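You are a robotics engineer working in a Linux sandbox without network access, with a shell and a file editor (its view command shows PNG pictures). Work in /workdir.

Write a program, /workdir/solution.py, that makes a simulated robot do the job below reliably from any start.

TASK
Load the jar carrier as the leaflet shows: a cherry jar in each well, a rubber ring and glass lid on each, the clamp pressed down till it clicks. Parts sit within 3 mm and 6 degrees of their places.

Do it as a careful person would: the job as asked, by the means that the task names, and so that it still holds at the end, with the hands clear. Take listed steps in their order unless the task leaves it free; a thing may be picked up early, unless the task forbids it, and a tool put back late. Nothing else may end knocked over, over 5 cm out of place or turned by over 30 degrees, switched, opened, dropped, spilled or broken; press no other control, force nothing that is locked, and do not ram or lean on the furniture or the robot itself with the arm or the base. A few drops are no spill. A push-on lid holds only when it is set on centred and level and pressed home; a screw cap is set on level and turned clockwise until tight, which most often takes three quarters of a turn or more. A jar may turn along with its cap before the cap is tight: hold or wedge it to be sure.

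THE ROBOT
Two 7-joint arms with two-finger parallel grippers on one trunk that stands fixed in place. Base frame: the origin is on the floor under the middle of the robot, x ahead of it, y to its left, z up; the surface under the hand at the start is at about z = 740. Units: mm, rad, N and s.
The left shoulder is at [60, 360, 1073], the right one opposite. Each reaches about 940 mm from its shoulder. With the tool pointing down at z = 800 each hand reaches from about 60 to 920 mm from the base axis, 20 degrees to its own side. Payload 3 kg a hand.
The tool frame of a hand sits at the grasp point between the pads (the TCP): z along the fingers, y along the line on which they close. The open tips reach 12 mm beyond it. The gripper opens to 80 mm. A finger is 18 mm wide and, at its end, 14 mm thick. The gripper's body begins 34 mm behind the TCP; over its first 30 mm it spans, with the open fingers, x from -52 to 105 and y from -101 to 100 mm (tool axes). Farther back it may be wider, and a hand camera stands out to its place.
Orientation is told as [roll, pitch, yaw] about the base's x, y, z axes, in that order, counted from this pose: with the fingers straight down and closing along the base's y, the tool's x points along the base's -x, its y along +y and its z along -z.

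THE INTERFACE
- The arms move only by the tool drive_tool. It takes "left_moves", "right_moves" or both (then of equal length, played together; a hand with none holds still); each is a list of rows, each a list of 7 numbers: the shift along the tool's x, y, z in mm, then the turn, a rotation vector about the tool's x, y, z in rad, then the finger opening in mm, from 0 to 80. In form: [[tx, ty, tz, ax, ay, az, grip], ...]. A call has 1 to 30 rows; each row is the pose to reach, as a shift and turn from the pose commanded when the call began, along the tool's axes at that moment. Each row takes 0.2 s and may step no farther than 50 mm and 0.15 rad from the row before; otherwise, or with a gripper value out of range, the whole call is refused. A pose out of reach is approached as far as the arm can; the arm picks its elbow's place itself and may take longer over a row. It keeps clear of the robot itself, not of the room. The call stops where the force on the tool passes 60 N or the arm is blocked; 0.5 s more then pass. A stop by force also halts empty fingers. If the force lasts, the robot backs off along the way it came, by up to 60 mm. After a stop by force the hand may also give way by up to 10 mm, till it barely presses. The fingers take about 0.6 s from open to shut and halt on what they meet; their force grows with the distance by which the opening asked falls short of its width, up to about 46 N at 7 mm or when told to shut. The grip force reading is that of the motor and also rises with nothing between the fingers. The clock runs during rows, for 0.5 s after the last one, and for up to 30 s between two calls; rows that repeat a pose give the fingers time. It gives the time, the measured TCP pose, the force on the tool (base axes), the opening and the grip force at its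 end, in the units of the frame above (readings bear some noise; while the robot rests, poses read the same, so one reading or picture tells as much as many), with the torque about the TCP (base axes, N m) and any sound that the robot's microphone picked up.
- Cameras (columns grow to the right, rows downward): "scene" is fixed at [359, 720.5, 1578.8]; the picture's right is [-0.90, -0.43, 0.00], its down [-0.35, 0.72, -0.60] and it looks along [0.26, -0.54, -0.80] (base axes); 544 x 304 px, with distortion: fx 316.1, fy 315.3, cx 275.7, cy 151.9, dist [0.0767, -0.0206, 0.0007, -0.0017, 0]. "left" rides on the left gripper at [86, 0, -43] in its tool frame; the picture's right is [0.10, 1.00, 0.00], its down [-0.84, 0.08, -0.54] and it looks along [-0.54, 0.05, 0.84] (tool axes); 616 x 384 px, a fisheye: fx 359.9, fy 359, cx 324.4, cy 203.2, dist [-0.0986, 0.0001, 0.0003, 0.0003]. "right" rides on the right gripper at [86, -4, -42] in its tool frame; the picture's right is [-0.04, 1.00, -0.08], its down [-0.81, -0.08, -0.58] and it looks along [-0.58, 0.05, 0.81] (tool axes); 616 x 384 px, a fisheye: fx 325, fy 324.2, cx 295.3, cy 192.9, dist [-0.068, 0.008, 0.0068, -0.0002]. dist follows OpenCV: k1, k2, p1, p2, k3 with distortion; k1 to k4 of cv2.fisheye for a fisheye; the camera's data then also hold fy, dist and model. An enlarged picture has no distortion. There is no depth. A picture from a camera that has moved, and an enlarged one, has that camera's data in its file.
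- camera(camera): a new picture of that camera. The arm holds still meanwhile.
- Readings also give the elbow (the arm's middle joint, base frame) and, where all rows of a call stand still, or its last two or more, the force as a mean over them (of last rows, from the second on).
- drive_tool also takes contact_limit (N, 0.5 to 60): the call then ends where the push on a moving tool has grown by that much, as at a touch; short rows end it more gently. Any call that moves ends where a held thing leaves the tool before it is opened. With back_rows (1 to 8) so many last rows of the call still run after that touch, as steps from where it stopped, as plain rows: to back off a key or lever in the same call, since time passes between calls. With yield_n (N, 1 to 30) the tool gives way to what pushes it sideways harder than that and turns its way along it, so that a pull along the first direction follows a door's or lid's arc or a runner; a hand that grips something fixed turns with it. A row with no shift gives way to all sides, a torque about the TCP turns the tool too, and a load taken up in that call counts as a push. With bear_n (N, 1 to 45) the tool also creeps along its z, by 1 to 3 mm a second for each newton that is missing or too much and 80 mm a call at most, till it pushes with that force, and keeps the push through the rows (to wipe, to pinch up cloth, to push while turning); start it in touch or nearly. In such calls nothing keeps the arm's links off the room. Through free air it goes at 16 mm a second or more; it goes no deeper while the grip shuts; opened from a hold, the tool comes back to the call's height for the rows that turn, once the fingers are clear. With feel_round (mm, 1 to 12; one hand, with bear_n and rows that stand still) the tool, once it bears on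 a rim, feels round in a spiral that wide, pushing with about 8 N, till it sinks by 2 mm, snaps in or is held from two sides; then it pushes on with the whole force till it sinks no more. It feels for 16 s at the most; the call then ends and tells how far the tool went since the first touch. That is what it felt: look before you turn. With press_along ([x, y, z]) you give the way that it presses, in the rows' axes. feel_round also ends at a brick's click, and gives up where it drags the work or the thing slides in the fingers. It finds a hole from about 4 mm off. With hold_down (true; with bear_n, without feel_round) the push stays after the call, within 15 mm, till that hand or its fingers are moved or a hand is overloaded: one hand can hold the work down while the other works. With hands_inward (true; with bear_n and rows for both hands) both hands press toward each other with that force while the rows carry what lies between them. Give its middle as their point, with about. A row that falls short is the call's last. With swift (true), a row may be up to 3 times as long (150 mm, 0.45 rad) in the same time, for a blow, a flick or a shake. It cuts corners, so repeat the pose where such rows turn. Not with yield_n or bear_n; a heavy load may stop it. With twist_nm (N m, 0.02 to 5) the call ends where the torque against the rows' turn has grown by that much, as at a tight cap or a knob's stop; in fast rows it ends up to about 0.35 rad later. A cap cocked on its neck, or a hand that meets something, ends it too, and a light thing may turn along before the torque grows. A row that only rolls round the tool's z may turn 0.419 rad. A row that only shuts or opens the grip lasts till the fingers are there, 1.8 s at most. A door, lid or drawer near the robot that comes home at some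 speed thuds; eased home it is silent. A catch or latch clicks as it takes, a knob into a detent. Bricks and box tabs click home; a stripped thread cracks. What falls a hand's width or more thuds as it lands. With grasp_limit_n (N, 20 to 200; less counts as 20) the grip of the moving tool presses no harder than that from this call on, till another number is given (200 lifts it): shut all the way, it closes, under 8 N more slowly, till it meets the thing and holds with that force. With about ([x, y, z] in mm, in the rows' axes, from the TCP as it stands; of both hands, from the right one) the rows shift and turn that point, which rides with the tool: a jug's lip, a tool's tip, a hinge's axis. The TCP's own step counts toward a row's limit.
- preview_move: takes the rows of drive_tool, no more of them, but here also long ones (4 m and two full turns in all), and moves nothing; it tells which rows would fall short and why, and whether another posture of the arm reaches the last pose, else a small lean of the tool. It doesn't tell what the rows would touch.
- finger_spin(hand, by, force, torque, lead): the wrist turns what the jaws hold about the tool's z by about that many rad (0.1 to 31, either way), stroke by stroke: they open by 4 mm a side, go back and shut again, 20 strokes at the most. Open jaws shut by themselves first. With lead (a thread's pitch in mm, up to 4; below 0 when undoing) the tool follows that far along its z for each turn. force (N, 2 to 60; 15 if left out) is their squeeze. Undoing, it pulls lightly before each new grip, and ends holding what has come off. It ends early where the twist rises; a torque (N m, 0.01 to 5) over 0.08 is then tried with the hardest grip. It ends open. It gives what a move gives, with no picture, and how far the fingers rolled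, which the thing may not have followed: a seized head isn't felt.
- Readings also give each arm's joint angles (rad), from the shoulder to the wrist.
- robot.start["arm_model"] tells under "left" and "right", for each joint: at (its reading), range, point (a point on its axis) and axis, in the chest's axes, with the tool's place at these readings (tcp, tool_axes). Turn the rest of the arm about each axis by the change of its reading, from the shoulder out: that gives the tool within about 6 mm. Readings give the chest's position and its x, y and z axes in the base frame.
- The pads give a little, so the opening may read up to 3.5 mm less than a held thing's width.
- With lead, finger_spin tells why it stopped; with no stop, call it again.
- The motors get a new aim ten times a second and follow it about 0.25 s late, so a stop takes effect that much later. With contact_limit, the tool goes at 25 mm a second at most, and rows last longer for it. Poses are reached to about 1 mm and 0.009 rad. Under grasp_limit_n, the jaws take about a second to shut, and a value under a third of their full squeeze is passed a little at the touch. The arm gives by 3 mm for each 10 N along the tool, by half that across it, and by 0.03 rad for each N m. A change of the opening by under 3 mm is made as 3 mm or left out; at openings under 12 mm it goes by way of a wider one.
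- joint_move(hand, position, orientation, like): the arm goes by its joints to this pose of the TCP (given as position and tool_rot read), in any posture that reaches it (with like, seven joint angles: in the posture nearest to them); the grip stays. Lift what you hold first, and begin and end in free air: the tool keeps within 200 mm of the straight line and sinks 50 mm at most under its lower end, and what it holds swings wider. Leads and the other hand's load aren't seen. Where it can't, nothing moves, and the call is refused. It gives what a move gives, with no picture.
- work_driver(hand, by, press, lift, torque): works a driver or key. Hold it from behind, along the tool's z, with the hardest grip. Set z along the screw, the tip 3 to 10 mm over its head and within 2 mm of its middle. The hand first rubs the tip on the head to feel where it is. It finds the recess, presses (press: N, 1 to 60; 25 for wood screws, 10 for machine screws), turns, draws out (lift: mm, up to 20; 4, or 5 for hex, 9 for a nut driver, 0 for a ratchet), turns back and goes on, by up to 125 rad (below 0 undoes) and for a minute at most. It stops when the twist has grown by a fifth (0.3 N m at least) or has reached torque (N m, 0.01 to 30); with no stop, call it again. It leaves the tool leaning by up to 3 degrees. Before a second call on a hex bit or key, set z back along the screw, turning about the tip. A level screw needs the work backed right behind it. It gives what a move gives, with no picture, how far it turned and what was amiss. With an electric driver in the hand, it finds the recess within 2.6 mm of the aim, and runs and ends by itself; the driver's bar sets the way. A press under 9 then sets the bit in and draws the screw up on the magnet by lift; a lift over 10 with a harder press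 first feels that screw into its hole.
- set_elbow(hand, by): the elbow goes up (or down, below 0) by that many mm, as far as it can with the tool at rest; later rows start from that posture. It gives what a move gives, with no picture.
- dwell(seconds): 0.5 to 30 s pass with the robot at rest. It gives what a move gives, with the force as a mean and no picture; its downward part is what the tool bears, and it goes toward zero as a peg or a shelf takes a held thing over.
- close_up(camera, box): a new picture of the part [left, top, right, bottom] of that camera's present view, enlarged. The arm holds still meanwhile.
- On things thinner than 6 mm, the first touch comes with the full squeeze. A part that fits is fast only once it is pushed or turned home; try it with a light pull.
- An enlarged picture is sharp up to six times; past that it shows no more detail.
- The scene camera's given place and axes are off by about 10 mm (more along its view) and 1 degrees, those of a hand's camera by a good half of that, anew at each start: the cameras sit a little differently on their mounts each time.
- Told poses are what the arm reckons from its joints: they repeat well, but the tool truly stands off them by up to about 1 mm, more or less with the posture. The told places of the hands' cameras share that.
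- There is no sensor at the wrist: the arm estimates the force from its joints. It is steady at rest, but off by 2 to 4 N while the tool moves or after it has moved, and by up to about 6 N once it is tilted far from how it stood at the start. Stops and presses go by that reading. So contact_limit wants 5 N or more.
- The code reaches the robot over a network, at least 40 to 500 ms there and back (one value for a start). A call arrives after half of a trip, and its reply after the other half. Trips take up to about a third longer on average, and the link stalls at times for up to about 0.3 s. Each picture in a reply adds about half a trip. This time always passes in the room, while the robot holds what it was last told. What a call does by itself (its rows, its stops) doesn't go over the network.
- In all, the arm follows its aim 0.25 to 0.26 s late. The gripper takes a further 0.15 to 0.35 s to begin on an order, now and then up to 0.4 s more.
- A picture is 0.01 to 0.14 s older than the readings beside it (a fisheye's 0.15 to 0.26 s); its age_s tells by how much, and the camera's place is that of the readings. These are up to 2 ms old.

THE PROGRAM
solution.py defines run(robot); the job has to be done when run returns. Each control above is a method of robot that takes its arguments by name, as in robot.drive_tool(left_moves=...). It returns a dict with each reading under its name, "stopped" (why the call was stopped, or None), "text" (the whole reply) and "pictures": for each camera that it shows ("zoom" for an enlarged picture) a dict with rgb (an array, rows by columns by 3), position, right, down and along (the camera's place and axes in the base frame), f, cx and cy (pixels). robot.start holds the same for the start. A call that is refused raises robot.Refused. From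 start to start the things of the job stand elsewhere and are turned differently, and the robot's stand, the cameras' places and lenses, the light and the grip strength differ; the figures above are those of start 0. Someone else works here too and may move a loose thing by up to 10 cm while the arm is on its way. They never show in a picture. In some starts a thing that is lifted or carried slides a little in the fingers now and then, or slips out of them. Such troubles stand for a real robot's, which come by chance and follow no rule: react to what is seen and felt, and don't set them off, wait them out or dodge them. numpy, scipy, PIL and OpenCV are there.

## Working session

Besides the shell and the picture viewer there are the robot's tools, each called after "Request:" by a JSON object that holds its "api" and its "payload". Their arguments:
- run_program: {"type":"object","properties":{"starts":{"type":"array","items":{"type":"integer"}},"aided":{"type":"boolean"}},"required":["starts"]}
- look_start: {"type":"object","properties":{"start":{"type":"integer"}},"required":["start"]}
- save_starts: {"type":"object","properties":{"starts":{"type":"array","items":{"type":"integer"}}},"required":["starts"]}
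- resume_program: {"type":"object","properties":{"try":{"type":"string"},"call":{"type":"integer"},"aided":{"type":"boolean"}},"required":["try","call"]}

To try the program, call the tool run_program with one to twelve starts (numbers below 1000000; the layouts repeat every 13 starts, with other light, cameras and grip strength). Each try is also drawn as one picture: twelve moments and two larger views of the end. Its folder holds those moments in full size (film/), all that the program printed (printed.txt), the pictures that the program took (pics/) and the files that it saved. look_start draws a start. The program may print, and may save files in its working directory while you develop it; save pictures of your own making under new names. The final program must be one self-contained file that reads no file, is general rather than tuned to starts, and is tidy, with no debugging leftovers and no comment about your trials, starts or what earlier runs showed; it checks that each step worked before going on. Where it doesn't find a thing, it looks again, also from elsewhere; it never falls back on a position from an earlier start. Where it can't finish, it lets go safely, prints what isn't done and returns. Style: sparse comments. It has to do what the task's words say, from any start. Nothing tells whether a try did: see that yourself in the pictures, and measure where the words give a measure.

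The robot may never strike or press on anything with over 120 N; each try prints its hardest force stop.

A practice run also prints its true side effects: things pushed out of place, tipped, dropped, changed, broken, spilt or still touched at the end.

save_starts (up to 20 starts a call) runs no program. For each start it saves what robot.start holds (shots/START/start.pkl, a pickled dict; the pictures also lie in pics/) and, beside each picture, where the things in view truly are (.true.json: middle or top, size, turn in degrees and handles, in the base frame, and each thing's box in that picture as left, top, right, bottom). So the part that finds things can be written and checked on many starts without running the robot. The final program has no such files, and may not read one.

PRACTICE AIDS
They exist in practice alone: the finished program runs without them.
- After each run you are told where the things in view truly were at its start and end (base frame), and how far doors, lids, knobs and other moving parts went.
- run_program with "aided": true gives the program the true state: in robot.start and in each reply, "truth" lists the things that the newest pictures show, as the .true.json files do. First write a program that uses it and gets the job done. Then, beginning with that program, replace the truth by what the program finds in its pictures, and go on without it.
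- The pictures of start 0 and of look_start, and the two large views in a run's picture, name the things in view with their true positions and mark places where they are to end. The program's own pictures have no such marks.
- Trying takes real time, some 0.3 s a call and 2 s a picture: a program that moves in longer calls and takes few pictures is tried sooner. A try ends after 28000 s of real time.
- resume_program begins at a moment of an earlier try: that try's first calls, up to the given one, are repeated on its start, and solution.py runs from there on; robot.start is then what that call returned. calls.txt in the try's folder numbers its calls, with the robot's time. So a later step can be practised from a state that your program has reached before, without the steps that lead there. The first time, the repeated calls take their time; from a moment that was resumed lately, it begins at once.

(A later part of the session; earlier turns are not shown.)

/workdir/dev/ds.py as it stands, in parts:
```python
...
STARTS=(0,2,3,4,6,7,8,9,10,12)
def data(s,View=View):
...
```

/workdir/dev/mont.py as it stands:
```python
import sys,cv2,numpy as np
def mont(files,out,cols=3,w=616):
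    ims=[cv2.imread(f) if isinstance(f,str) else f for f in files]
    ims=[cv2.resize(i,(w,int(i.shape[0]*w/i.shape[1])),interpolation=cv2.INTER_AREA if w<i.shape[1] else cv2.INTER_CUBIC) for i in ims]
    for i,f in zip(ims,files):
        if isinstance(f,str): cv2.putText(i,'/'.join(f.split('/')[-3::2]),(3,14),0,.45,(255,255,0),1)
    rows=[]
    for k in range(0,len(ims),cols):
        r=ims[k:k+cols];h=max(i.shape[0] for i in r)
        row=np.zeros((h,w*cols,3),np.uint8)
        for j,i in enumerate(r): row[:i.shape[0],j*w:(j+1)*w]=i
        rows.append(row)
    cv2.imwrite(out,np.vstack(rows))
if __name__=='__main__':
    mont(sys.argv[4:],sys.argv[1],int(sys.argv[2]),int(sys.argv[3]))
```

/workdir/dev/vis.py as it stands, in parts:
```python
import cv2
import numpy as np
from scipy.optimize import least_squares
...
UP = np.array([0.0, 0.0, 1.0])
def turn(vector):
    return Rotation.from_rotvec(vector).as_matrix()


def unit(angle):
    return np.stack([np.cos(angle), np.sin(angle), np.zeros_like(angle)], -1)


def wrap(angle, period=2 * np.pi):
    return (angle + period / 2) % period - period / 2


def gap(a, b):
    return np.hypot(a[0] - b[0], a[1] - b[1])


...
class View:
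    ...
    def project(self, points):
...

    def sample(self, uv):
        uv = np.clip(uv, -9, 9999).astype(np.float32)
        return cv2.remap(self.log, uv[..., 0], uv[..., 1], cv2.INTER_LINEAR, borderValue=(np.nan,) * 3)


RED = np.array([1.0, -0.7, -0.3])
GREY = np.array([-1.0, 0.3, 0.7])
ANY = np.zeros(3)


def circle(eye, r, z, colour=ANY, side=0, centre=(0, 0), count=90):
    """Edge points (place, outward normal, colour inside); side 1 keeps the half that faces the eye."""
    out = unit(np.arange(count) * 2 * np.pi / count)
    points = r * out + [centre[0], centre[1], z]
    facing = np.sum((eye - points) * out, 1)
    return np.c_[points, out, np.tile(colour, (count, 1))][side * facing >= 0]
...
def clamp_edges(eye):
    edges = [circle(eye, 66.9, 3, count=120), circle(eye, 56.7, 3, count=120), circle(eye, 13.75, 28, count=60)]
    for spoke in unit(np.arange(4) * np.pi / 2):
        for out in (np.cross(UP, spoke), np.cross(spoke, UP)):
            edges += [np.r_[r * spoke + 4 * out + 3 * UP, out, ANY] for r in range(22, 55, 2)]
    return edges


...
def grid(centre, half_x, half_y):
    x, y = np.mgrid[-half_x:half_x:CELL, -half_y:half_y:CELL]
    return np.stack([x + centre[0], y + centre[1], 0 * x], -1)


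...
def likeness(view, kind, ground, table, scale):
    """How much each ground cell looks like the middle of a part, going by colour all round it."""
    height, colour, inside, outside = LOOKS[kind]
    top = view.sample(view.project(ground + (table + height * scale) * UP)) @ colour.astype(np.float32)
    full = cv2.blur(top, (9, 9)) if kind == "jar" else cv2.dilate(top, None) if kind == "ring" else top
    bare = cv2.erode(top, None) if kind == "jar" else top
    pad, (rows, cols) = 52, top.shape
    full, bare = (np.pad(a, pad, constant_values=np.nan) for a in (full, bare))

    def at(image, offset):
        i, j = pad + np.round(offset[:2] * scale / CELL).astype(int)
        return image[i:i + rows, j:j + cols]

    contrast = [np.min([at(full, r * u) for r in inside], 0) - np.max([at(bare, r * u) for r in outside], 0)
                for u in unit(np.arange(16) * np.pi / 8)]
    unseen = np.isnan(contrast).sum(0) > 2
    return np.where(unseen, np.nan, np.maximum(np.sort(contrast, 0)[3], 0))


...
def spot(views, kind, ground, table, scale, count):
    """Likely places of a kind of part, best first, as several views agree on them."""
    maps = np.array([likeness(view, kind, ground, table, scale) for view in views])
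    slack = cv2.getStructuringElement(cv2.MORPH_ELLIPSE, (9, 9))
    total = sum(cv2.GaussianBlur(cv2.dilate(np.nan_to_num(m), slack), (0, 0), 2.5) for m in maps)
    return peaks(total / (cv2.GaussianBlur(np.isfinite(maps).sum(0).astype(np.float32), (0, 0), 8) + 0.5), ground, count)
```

View /workdir/pics/show.png

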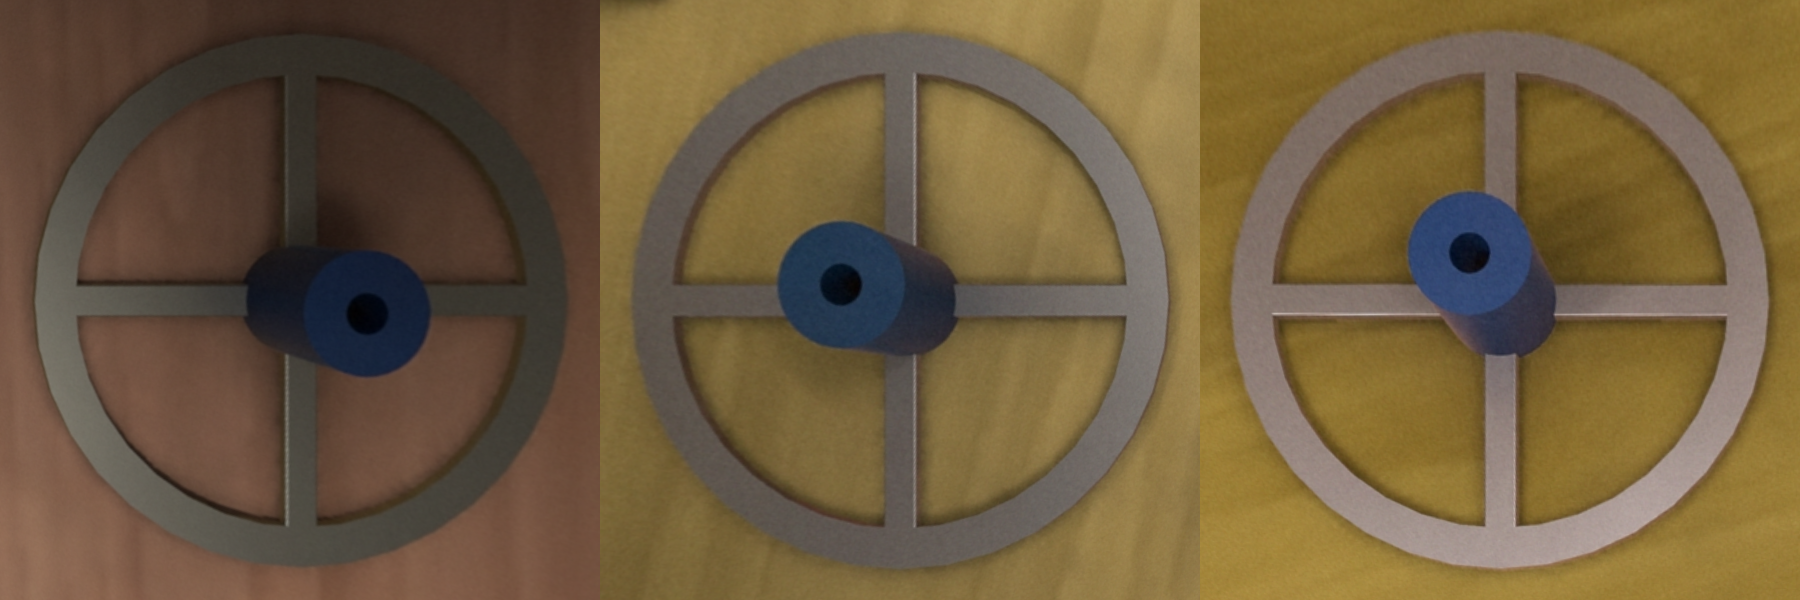

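```bash
cd /workdir/dev && python - <<'E'
s=open('vis.py').read()
s=s.replace('''    def sample(self, uv):
        uv = np.clip(uv, -9, 9999).astype(np.float32)
        return cv2.remap(self.log, uv[..., 0], uv[..., 1], cv2.INTER_LINEAR, borderValue=(np.nan,) * 3)
''','''    def sample(self, uv):
        uv = np.clip(uv, -9, 9999).astype(np.float32)
        return cv2.remap(self.log, uv[..., 0], uv[..., 1], cv2.INTER_LINEAR, borderValue=(np.nan,) * 3)

    def without(self, bodies):
        """The same view with the outlines of these point sets blanked out."""
        mask = np.zeros(self.log.shape[:2], np.uint8)
        for points in bodies:
            uv = self.project(points)
            uv /= np.maximum(1, np.abs(uv).max(1, keepdims=True) / 20000)
            cv2.fillPoly(mask, [cv2.convexHull(uv.astype(np.int32))], 1)
        view = copy.copy(self)
        view.log = np.where(mask[..., None], np.float32("nan"), self.log)
        return view
''').replace("import cv2\n","import copy\n\nimport cv2\n",1)
s=s.replace('cv2.blur(top, (9, 9))','cv2.GaussianBlur(top, (9, 9), 4)').replace("4 * out + 3 * UP","3.75 * out + 3 * UP")
s+='''

def roughness(views, ground):
    """How sharp an edge each table cell shows, as most views see it; unseen cells count as rough."""
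    maps = []
    for view in views:
        top = cv2.GaussianBlur(view.sample(view.project(ground + 6 * UP)), (5, 5), 1.0)
        maps.append(cv2.dilate(np.linalg.norm(np.dstack(np.gradient(top, axis=(0, 1))), axis=2), None))
    return np.ma.median(np.ma.masked_invalid(maps), 0).filled(1).astype(np.float32)


def find_leaflet(views, ground, carrier):
    """Middle and heading of the leaflet's front edge: a pale strip with table before and beside it."""
    near = np.abs(np.linalg.norm(ground - carrier, axis=2) - 150) < 30
    maps = [view.sample(view.project(ground)) @ GREY for view in views]
    maps = [m - np.nanmedian(m[near]) for m in maps if np.isfinite(m[near]).mean() > 0.3]
    pale = np.ma.masked_invalid(maps).min(0).filled(0.125)
    pale = np.clip(pale / 0.25, 0, 1).astype(np.float32)
    patch, best = grid((0, 0), 290, 290), []
    for heading in np.arange(-0.7, 0.7, 0.025):
        back, side = patch @ unit(heading), np.abs(patch @ unit(heading + np.pi / 2))
        zones = [(0 < back) & (back < 25) & (side < 190), (-25 < back) & (back < 0) & (side < 190),
                 (0 < back) & (back < 50) & (side > 235) & (side < 270)]
        kernel = sum(weight * zone / zone.sum() for weight, zone in zip((1.5, -1, -0.5), zones))
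        score = cv2.filter2D(pale, -1, kernel, borderType=cv2.BORDER_REPLICATE)
        score[(ground - carrier) @ unit(heading) < 60] = -9
        best.append((score.max(), heading, ground[np.unravel_index(score.argmax(), score.shape)], pale))
    return max(best, key=lambda b: b[0])
'''
open('vis.py','w').write(s)
E
cat > t_det.py <<'E'
from ds import *
import time,itertools
from mont import mont
N={'ring':'rubber ring','lid':'glass lid','jar':'cherry jar','clamp':'lid clamp','carrier':'jar carrier'}
G=grid((660,180),480,780);ims=[]
for s in STARTS:
    out,T,sc,Z=data(s);V=[o['v'] for o in out if o['tag']=='survey'];t0=time.time();L=''
    V=[v.without([np.array([(x,sg*y,z) for x in(-14,14) for y,z in((36,16),(59,16),(36,-34),(80,-34))])@v.tool_R.T+v.tool_p for sg in(-1,1)]) for v in V]
    C=np.r_[T[0]['centre'][:2],Z];assert T[0]['name']=='jar carrier'
    r=roughness(V,G+Z*UP);q,h,p,pale=find_leaflet(V,G+Z*UP,C)
    lf=[t for t in T if t['name']=='leaflet'][0];ht=wrap(np.radians(lf['yaw']+90),np.pi);e=np.array(lf['centre'])-unit(ht)*min(lf['size'])/2
    print(s,'leaflet',round(q,2),'dh %.1f'%np.degrees(h-ht),'dn %.0f dt %.0f'%((p-e)@unit(ht),(p-e)@unit(ht+np.pi/2)))
    im=np.dstack([np.clip(r/.08,0,1)*255]*3).astype(np.uint8);im[r>.03,2]=255
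    ims+=[im[::-1,::-1].copy(),np.dstack([pale[::-1,::-1]*255]*3).astype(np.uint8)]
    for k in N:
        P=[t['centre'] for t in T if t['name']==N[k]];f=spot(V,k,G,Z,sc,len(P)+1)
        L+=k[:4]+' '+' '.join('%.2f/%d'%(q,min(gap(p,x) for x in P)) for p,q in f)+' | '
    print(s,L,round(time.time()-t0))
mont(ims,'../pics/show.png',4,480)
E
python t_det.py
```

```text
0 leaflet 1.38 dh -0.4 dn 0 dt -7
0 ring 0.31/1 0.29/2 0.27/0 0.24/3 0.02/173 | lid 0.33/6 0.31/5 0.30/6 0.29/1 0.11/382 | jar 0.85/4 0.79/2 0.78/3 0.70/4 0.49/430 | clam 0.70/4 0.34/46 | carr 0.32/4 |  3
2 leaflet 1.38 dh 0.7 dn 1 dt -3
2 ring 0.36/1 0.32/2 0.28/1 0.23/2 0.02/387 | lid 0.26/4 0.26/2 0.26/2 0.25/2 0.08/378 | jar 1.07/1 0.91/5 0.87/3 0.84/3 0.40/422 | clam 0.81/3 0.16/43 | carr 0.30/8 |  3
3 leaflet 1.42 dh -0.1 dn 1 dt -9
3 ring 0.43/2 0.40/1 0.35/2 0.35/2 | lid 0.40/2 0.36/3 0.36/3 0.34/3 0.11/594 | jar 0.71/5 0.68/2 0.68/4 0.64/2 0.58/361 | clam 0.86/1 0.27/228 | carr 0.38/3 |  3
4 leaflet 1.44 dh 0.3 dn 1 dt -1
4 ring 0.22/0 0.21/0 0.20/1 0.18/0 | lid 0.52/2 0.51/1 0.50/1 0.45/1 0.15/480 | jar 0.93/2 0.90/2 0.88/1 0.81/2 0.47/153 | clam 0.98/5 0.32/68 | carr 0.64/3 |  3
6 leaflet 1.3 dh 0.9 dn -0 dt 1
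6 ring 0.30/3 0.24/1 0.22/3 0.22/2 0.02/326 | lid 0.29/1 0.26/2 0.25/3 0.24/0 0.09/425 | jar 1.06/1 1.04/2 0.92/5 0.81/1 0.66/317 | clam 0.74/0 0.17/188 | carr 0.29/7 |  3
7 leaflet 1.4 dh -0.4 dn 0 dt -15
7 ring 0.27/4 0.26/3 0.26/4 0.24/5 | lid 0.38/3 0.36/6 0.36/5 0.32/4 0.12/592 | jar 0.96/4 0.95/5 0.87/9 0.69/6 0.46/415 | clam 0.72/6 0.27/51 | carr 0.41/6 |  3
8 leaflet 1.39 dh 0.5 dn 0 dt 1
8 ring 0.23/3 0.21/2 0.21/2 0.19/3 | lid 0.29/5 0.28/2 0.27/3 0.25/3 0.08/473 | jar 0.84/1 0.70/5 0.67/5 0.64/6 0.41/426 | clam 0.72/1 0.20/207 | carr 0.34/4 |  3
9 leaflet 1.42 dh -0.5 dn 0 dt 1
9 ring 0.23/1 0.22/2 0.20/1 0.15/1 | lid 0.40/3 0.37/4 0.28/2 0.19/2 0.16/575 | jar 0.89/3 0.86/5 0.85/3 0.70/5 0.41/380 | clam 0.96/1 0.30/296 | carr 0.46/5 0.03/448 |  3
10 leaflet 1.26 dh -0.0 dn 2 dt -7
10 ring 0.23/2 0.22/1 0.20/1 0.18/1 | lid 0.25/2 0.23/1 0.20/6 0.19/4 0.09/346 | jar 0.88/4 0.82/3 0.65/5 0.58/5 0.46/287 | clam 0.67/1 0.16/44 | carr 0.28/1 |  3
12 leaflet 1.31 dh -0.1 dn 2 dt 3
12 ring 0.32/0 0.24/2 0.21/2 0.17/1 | lid 0.31/4 0.30/0 0.30/1 0.25/1 0.07/590 | jar 0.94/1 0.78/3 0.73/3 0.68/5 0.46/340 | clam 0.79/2 0.21/43 | carr 0.32/11 0.03/366 |  3
numpy/_core/_methods.py:51: RuntimeWarning: overflow encountered in reduce
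  return umr_sum(a, axis, dtype, out, keepdims, initial, where)
/workdir/dev/t_det.py:13: RuntimeWarning: overflow encountered in divide
  im=np.dstack([np.clip(r/.08,0,1)*255]*3).astype(np.uint8);im[r>.03,2]=255
```

View /workdir/pics/show.png

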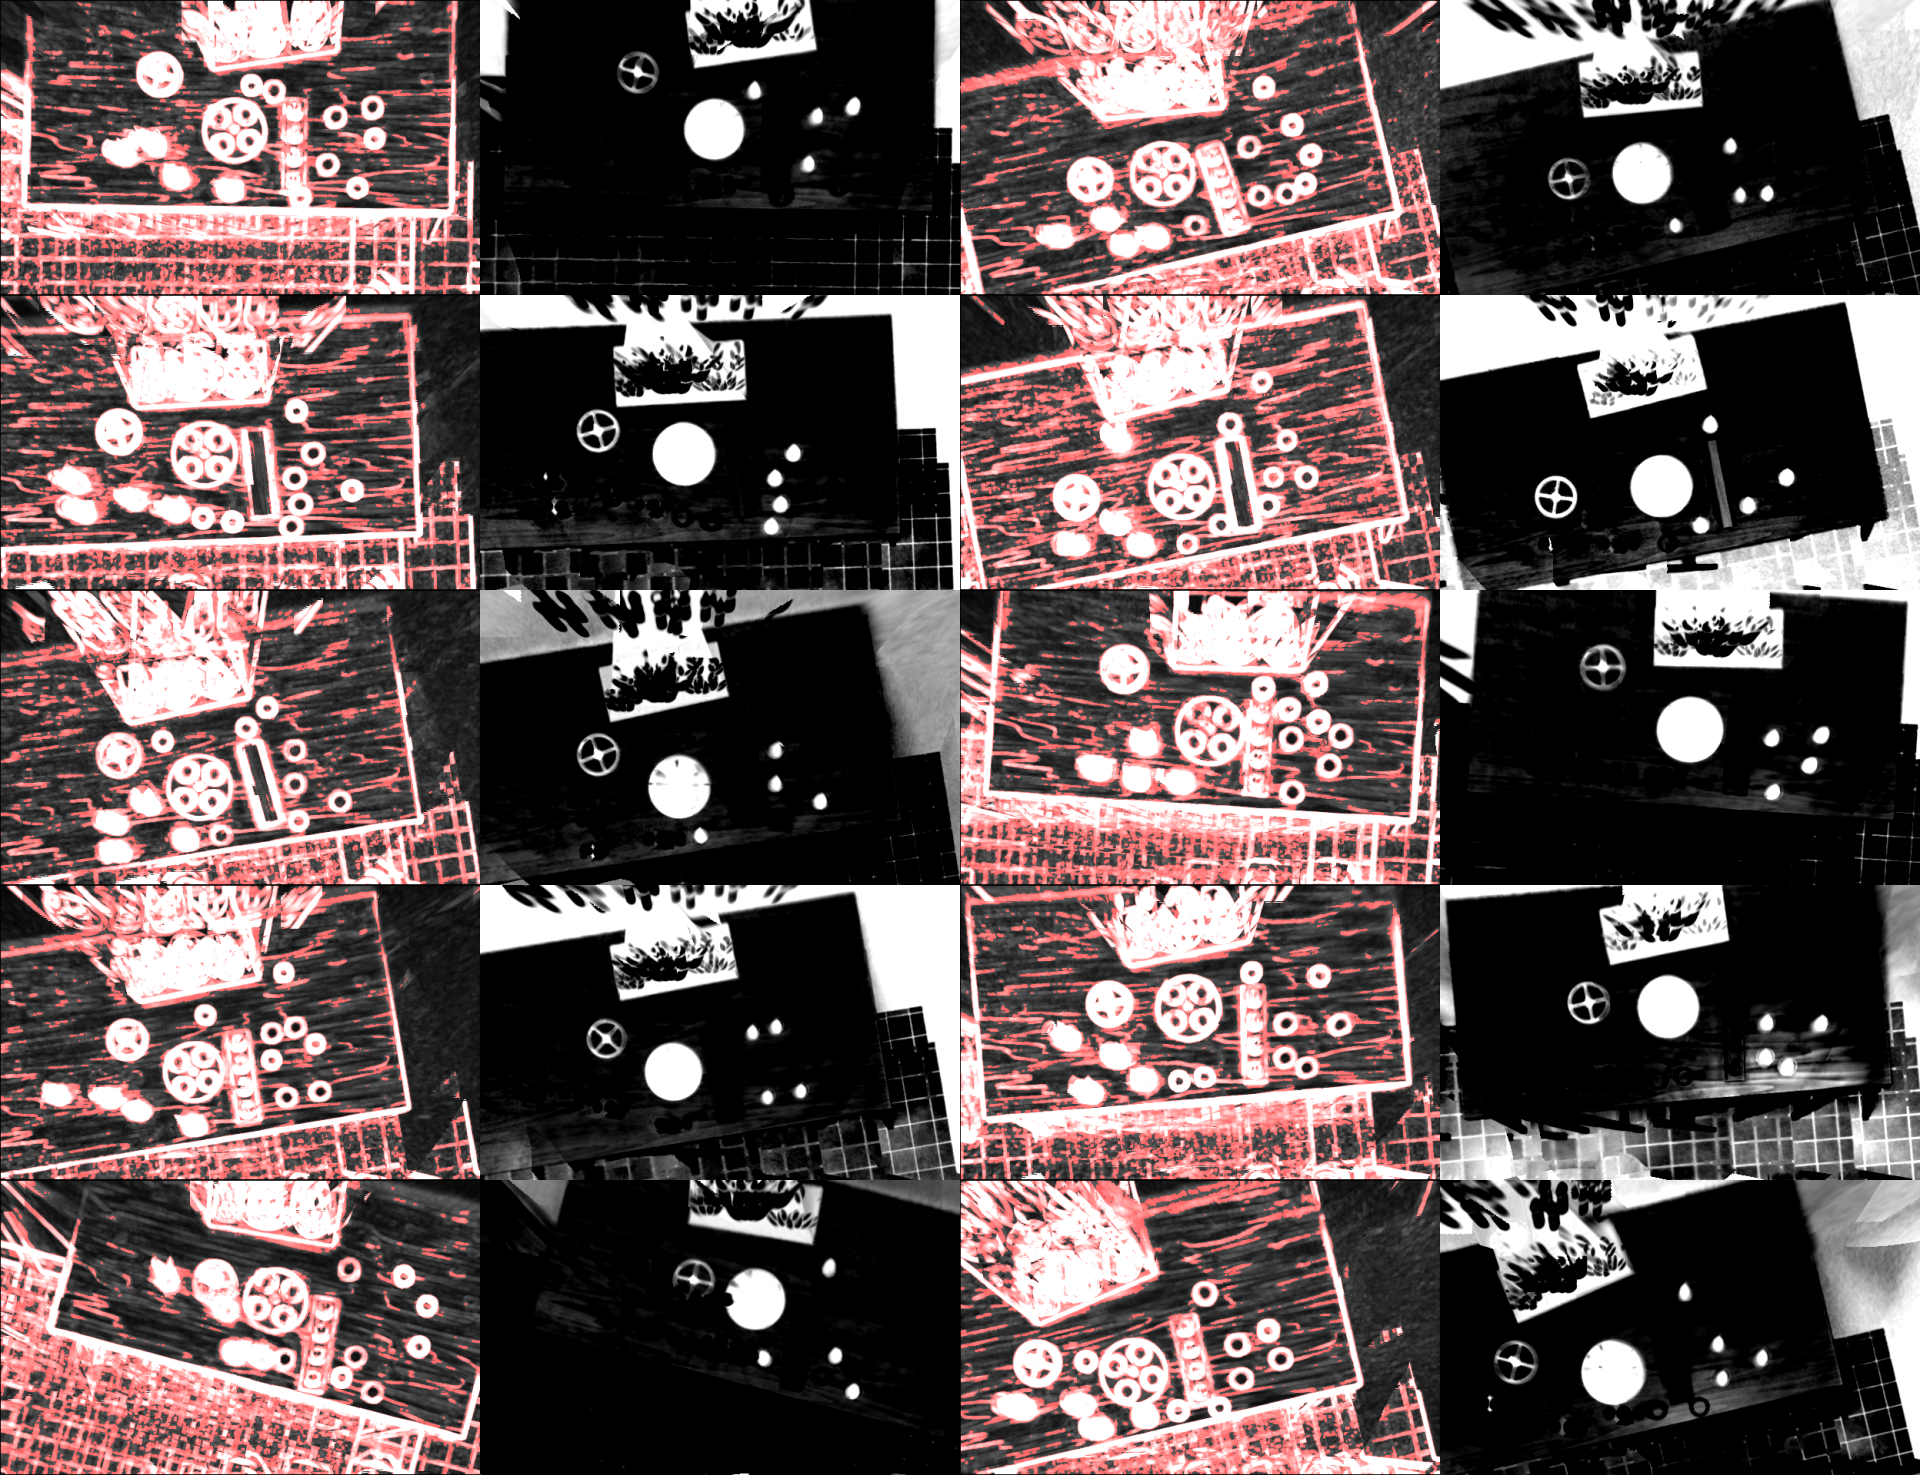

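```bash
cd /workdir/dev && cat > t_det.py <<'E'
from ds import *
import time,itertools,warnings
warnings.simplefilter('ignore')
from mont import mont
N={'ring':'rubber ring','lid':'glass lid','jar':'cherry jar','clamp':'lid clamp','carrier':'jar carrier'}
G=grid((660,180),480,780);ims=[]
def roughness(views, ground):
    maps = []
    for view in views:
        top = view.sample(view.project(ground + 6 * UP)) @ np.float32([[1,3],[0,-3],[0,0]])
        top = cv2.GaussianBlur(top, (5, 5), 1.0)
        maps.append(cv2.dilate(np.linalg.norm(np.dstack(np.gradient(top, axis=(0, 1))), axis=2), None)+0*top[...,0])
    return np.nan_to_num(np.nanmedian(maps,0),nan=1)
for s in STARTS:
    out,T,sc,Z=data(s);V=[o['v'] for o in out if o['tag']=='survey'];t0=time.time();L=''
    V=[v.without([np.array([(x,sg*y,z) for x in(-14,14) for y,z in((36,16),(59,16),(36,-34),(80,-34))])@v.tool_R.T+v.tool_p for sg in(-1,1)]) for v in V]
    C=np.r_[T[0]['centre'][:2],Z];assert T[0]['name']=='jar carrier'
    r=roughness(V,G+Z*UP);q,h,p,pale=find_leaflet(V,G+Z*UP,C)
    tent=np.array([(x,y,z) for y in(-235,235) for x,z in((0,0),(104,287),(208,0))])@turn(h*UP).T+p
    V=[v.without([tent]) for v in V]
    near=np.linalg.norm(G+Z*UP-C,axis=2)<300;base=np.percentile(r[near],20);print(s,base)
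    im=np.dstack([np.clip(r/.1,0,1)*155]*3).astype(np.uint8);im[r>.025,2]=255;im[r>.035]=255
    ims+=[im[::-1,::-1].copy()]
    for k in ('jar','lid'):
        P=[t['centre'] for t in T if t['name']==N[k]];f=spot(V,k,G,Z,sc,len(P)+1)
        L+=k[:4]+' '+' '.join('%.2f/%d'%(q,min(gap(p,x) for x in P)) for p,q in f)+str(f[-1][0])+' | '
    print(s,L,round(time.time()-t0))
mont(ims,'../pics/show.png',3,624)
E
python t_det.py
```

```text
0 0.011379479
0 jar 0.85/4 0.79/2 0.78/3 0.70/4 0.14/317[832.5 182.5   0. ] | lid 0.33/6 0.32/3 0.31/5 0.29/1 0.11/382[902.5 447.5   0. ] |  2
2 0.014215431
2 jar 1.07/1 0.91/5 0.87/3 0.84/3 0.17/53[335. 365.  -0.] | lid 0.26/4 0.26/2 0.26/2 0.25/2 0.08/378[555. 540.  -0.] |  2
3 0.0126588065
3 jar 0.71/5 0.68/2 0.68/4 0.64/2 0.19/111[400. 275.  -0.] | lid 0.40/2 0.36/3 0.36/3 0.34/3 0.11/594[695. 575.   0.] |  2
4 0.012796709
4 jar 0.93/2 0.90/2 0.89/2 0.88/1 0.35/218[767.5 250.    0. ] | lid 0.52/2 0.51/1 0.50/1 0.45/1 0.15/480[480.  582.5  -0. ] |  2
6 0.013233068
6 jar 1.06/1 1.04/2 0.92/5 0.81/1 0.17/373[765. 290.   0.] | lid 0.29/1 0.26/2 0.25/3 0.24/0 0.09/425[602.5 577.5  -0. ] |  2
7 0.016833706
7 jar 0.96/4 0.95/5 0.87/9 0.69/6 0.18/830[ 352.5 -577.5   -0. ] | lid 0.38/3 0.36/6 0.36/5 0.32/4 0.12/592[885. 430.   0.] |  2
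8 0.012938126
8 jar 0.84/1 0.70/5 0.67/5 0.64/6 0.13/535[810.  45.   0.] | lid 0.29/5 0.28/2 0.27/3 0.25/3 0.08/473[635.  547.5  -0. ] |  2
9 0.0141069265
9 jar 0.89/3 0.86/5 0.85/3 0.70/5 0.22/398[312.5 897.5  -0. ] | lid 0.40/3 0.37/4 0.28/2 0.19/2 0.16/575[755.  472.5   0. ] |  2
10 0.010357108
10 jar 0.88/4 0.82/3 0.65/5 0.58/5 0.46/245[942.5 135.    0. ] | lid 0.25/2 0.23/1 0.21/6 0.19/4 0.09/346[815.  262.5   0. ] |  2
12 0.014586771
12 jar 0.94/1 0.78/3 0.73/3 0.68/5 0.42/340[737.5 490.    0. ] | lid 0.31/4 0.30/0 0.30/1 0.25/1 0.07/590[545. 710.  -0.] |  2
```

View /workdir/pics/show.png

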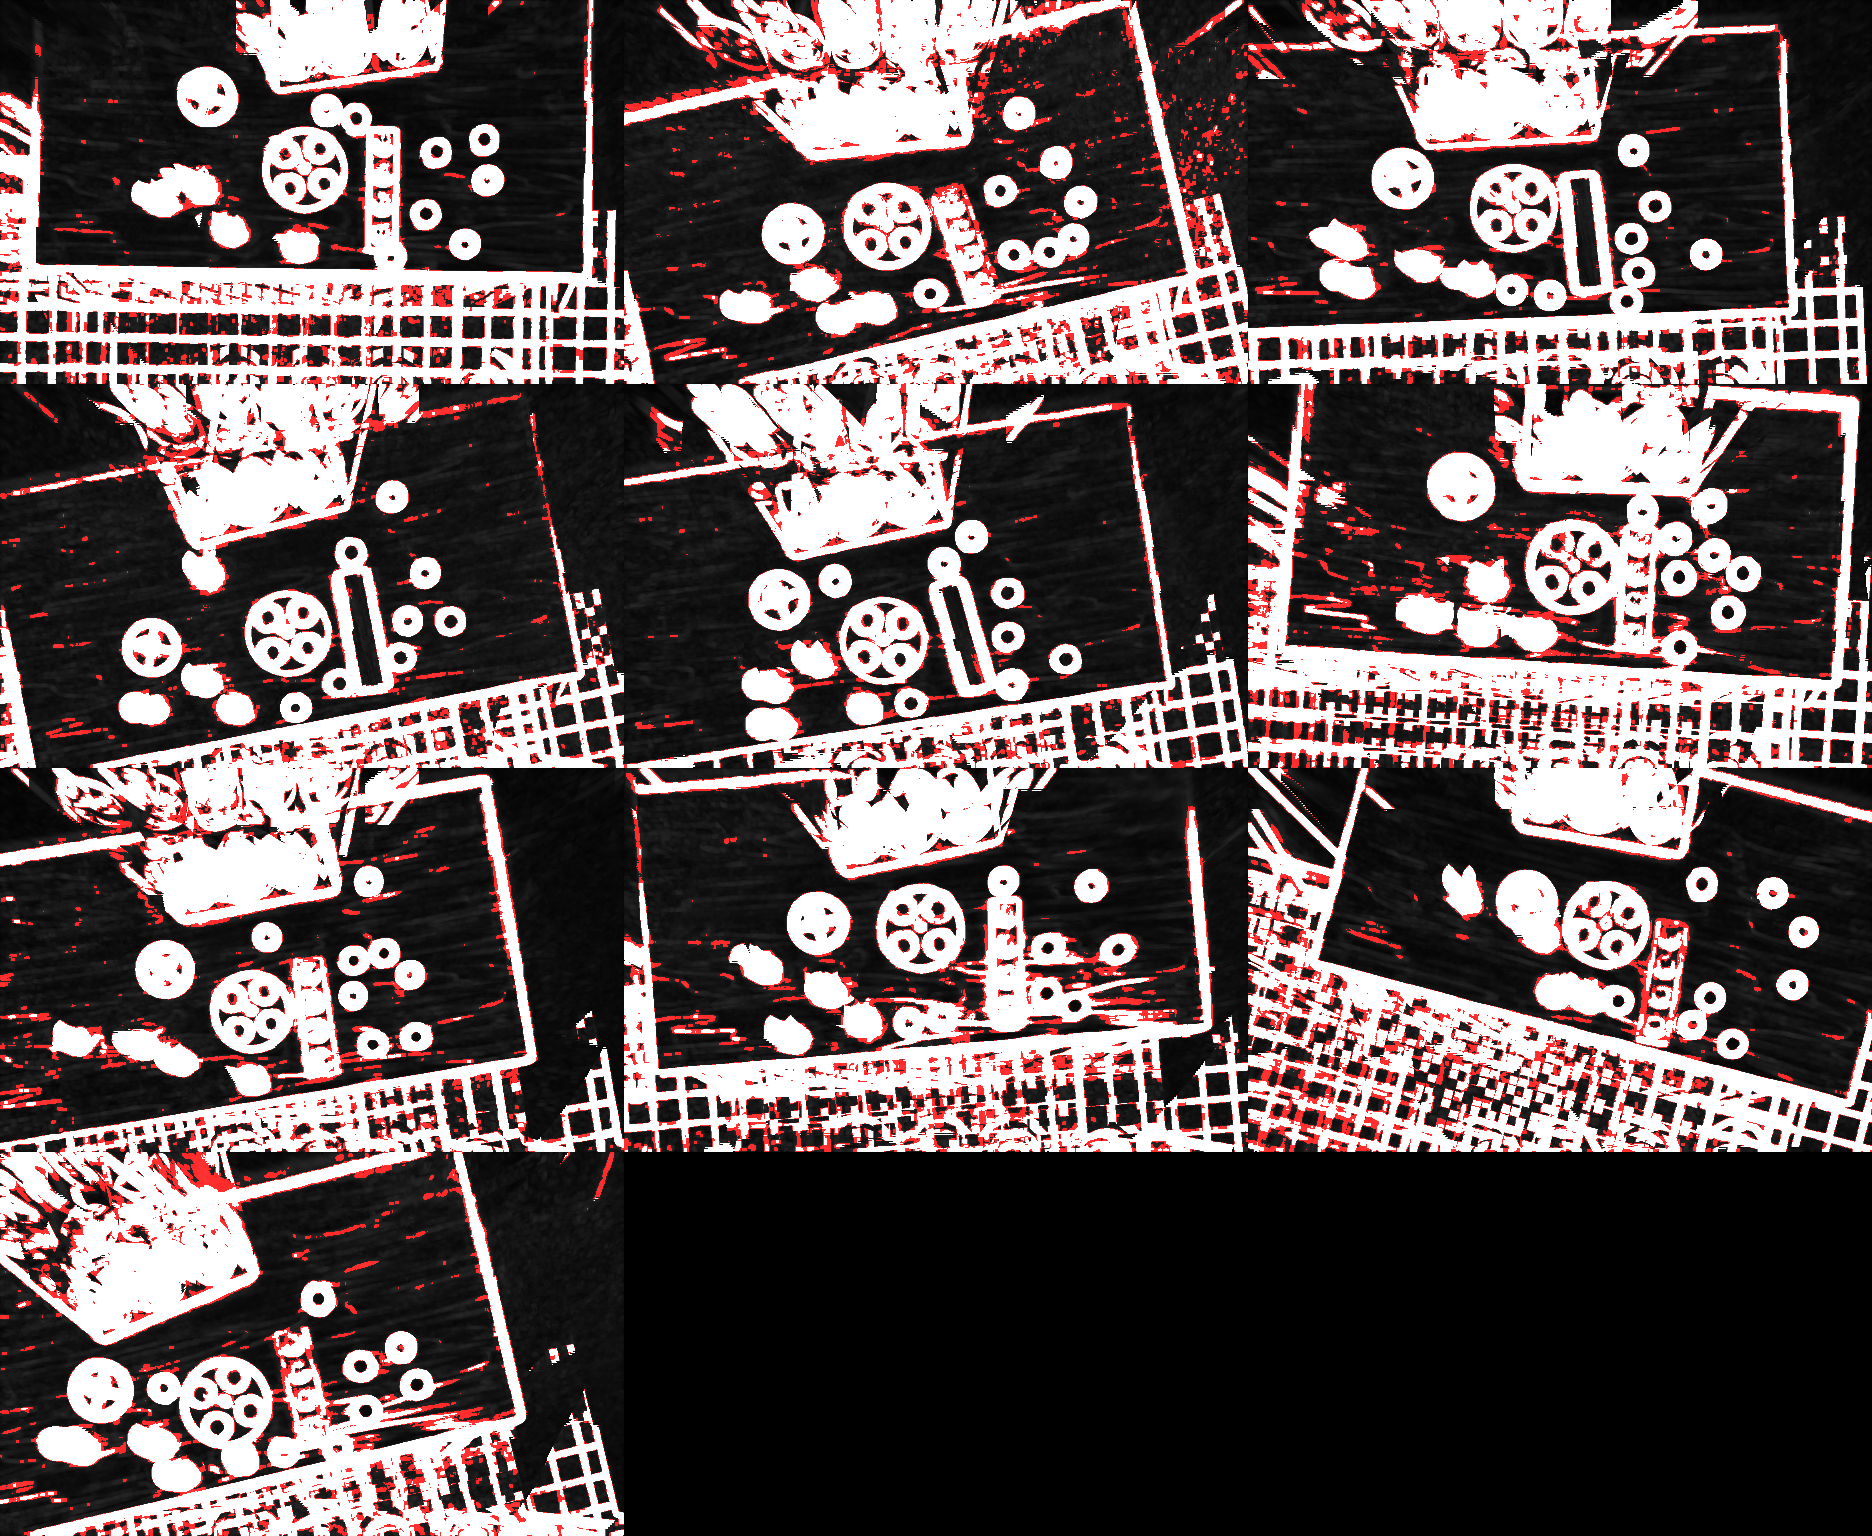

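```bash
cd /workdir && ls runs/008_start1/film runs/009_start0/film | head -40; python dev/mont.py pics/show.png 2 900 $(ls runs/008_start1/film/*.png | sed -n '9p;11p') $(ls runs/009_start0/film/*.png | sed -n '1p;4p')
```

```text
runs/008_start1/film:
00_0s.png
01_5s.png
02_11s.png
03_11s.png
04_17s.png
05_23s.png
06_31s.png
07_36s.png
08_44s.png
09_44s.png
10_50s.png
11_54s.png

runs/009_start0/film:
00_0s.png
01_15s.png
02_26s.png
03_31s.png
04_44s.png
05_57s.png
06_68s.png
07_80s.png
08_93s.png
09_100s.png
10_112s.png
11_124s.png
```

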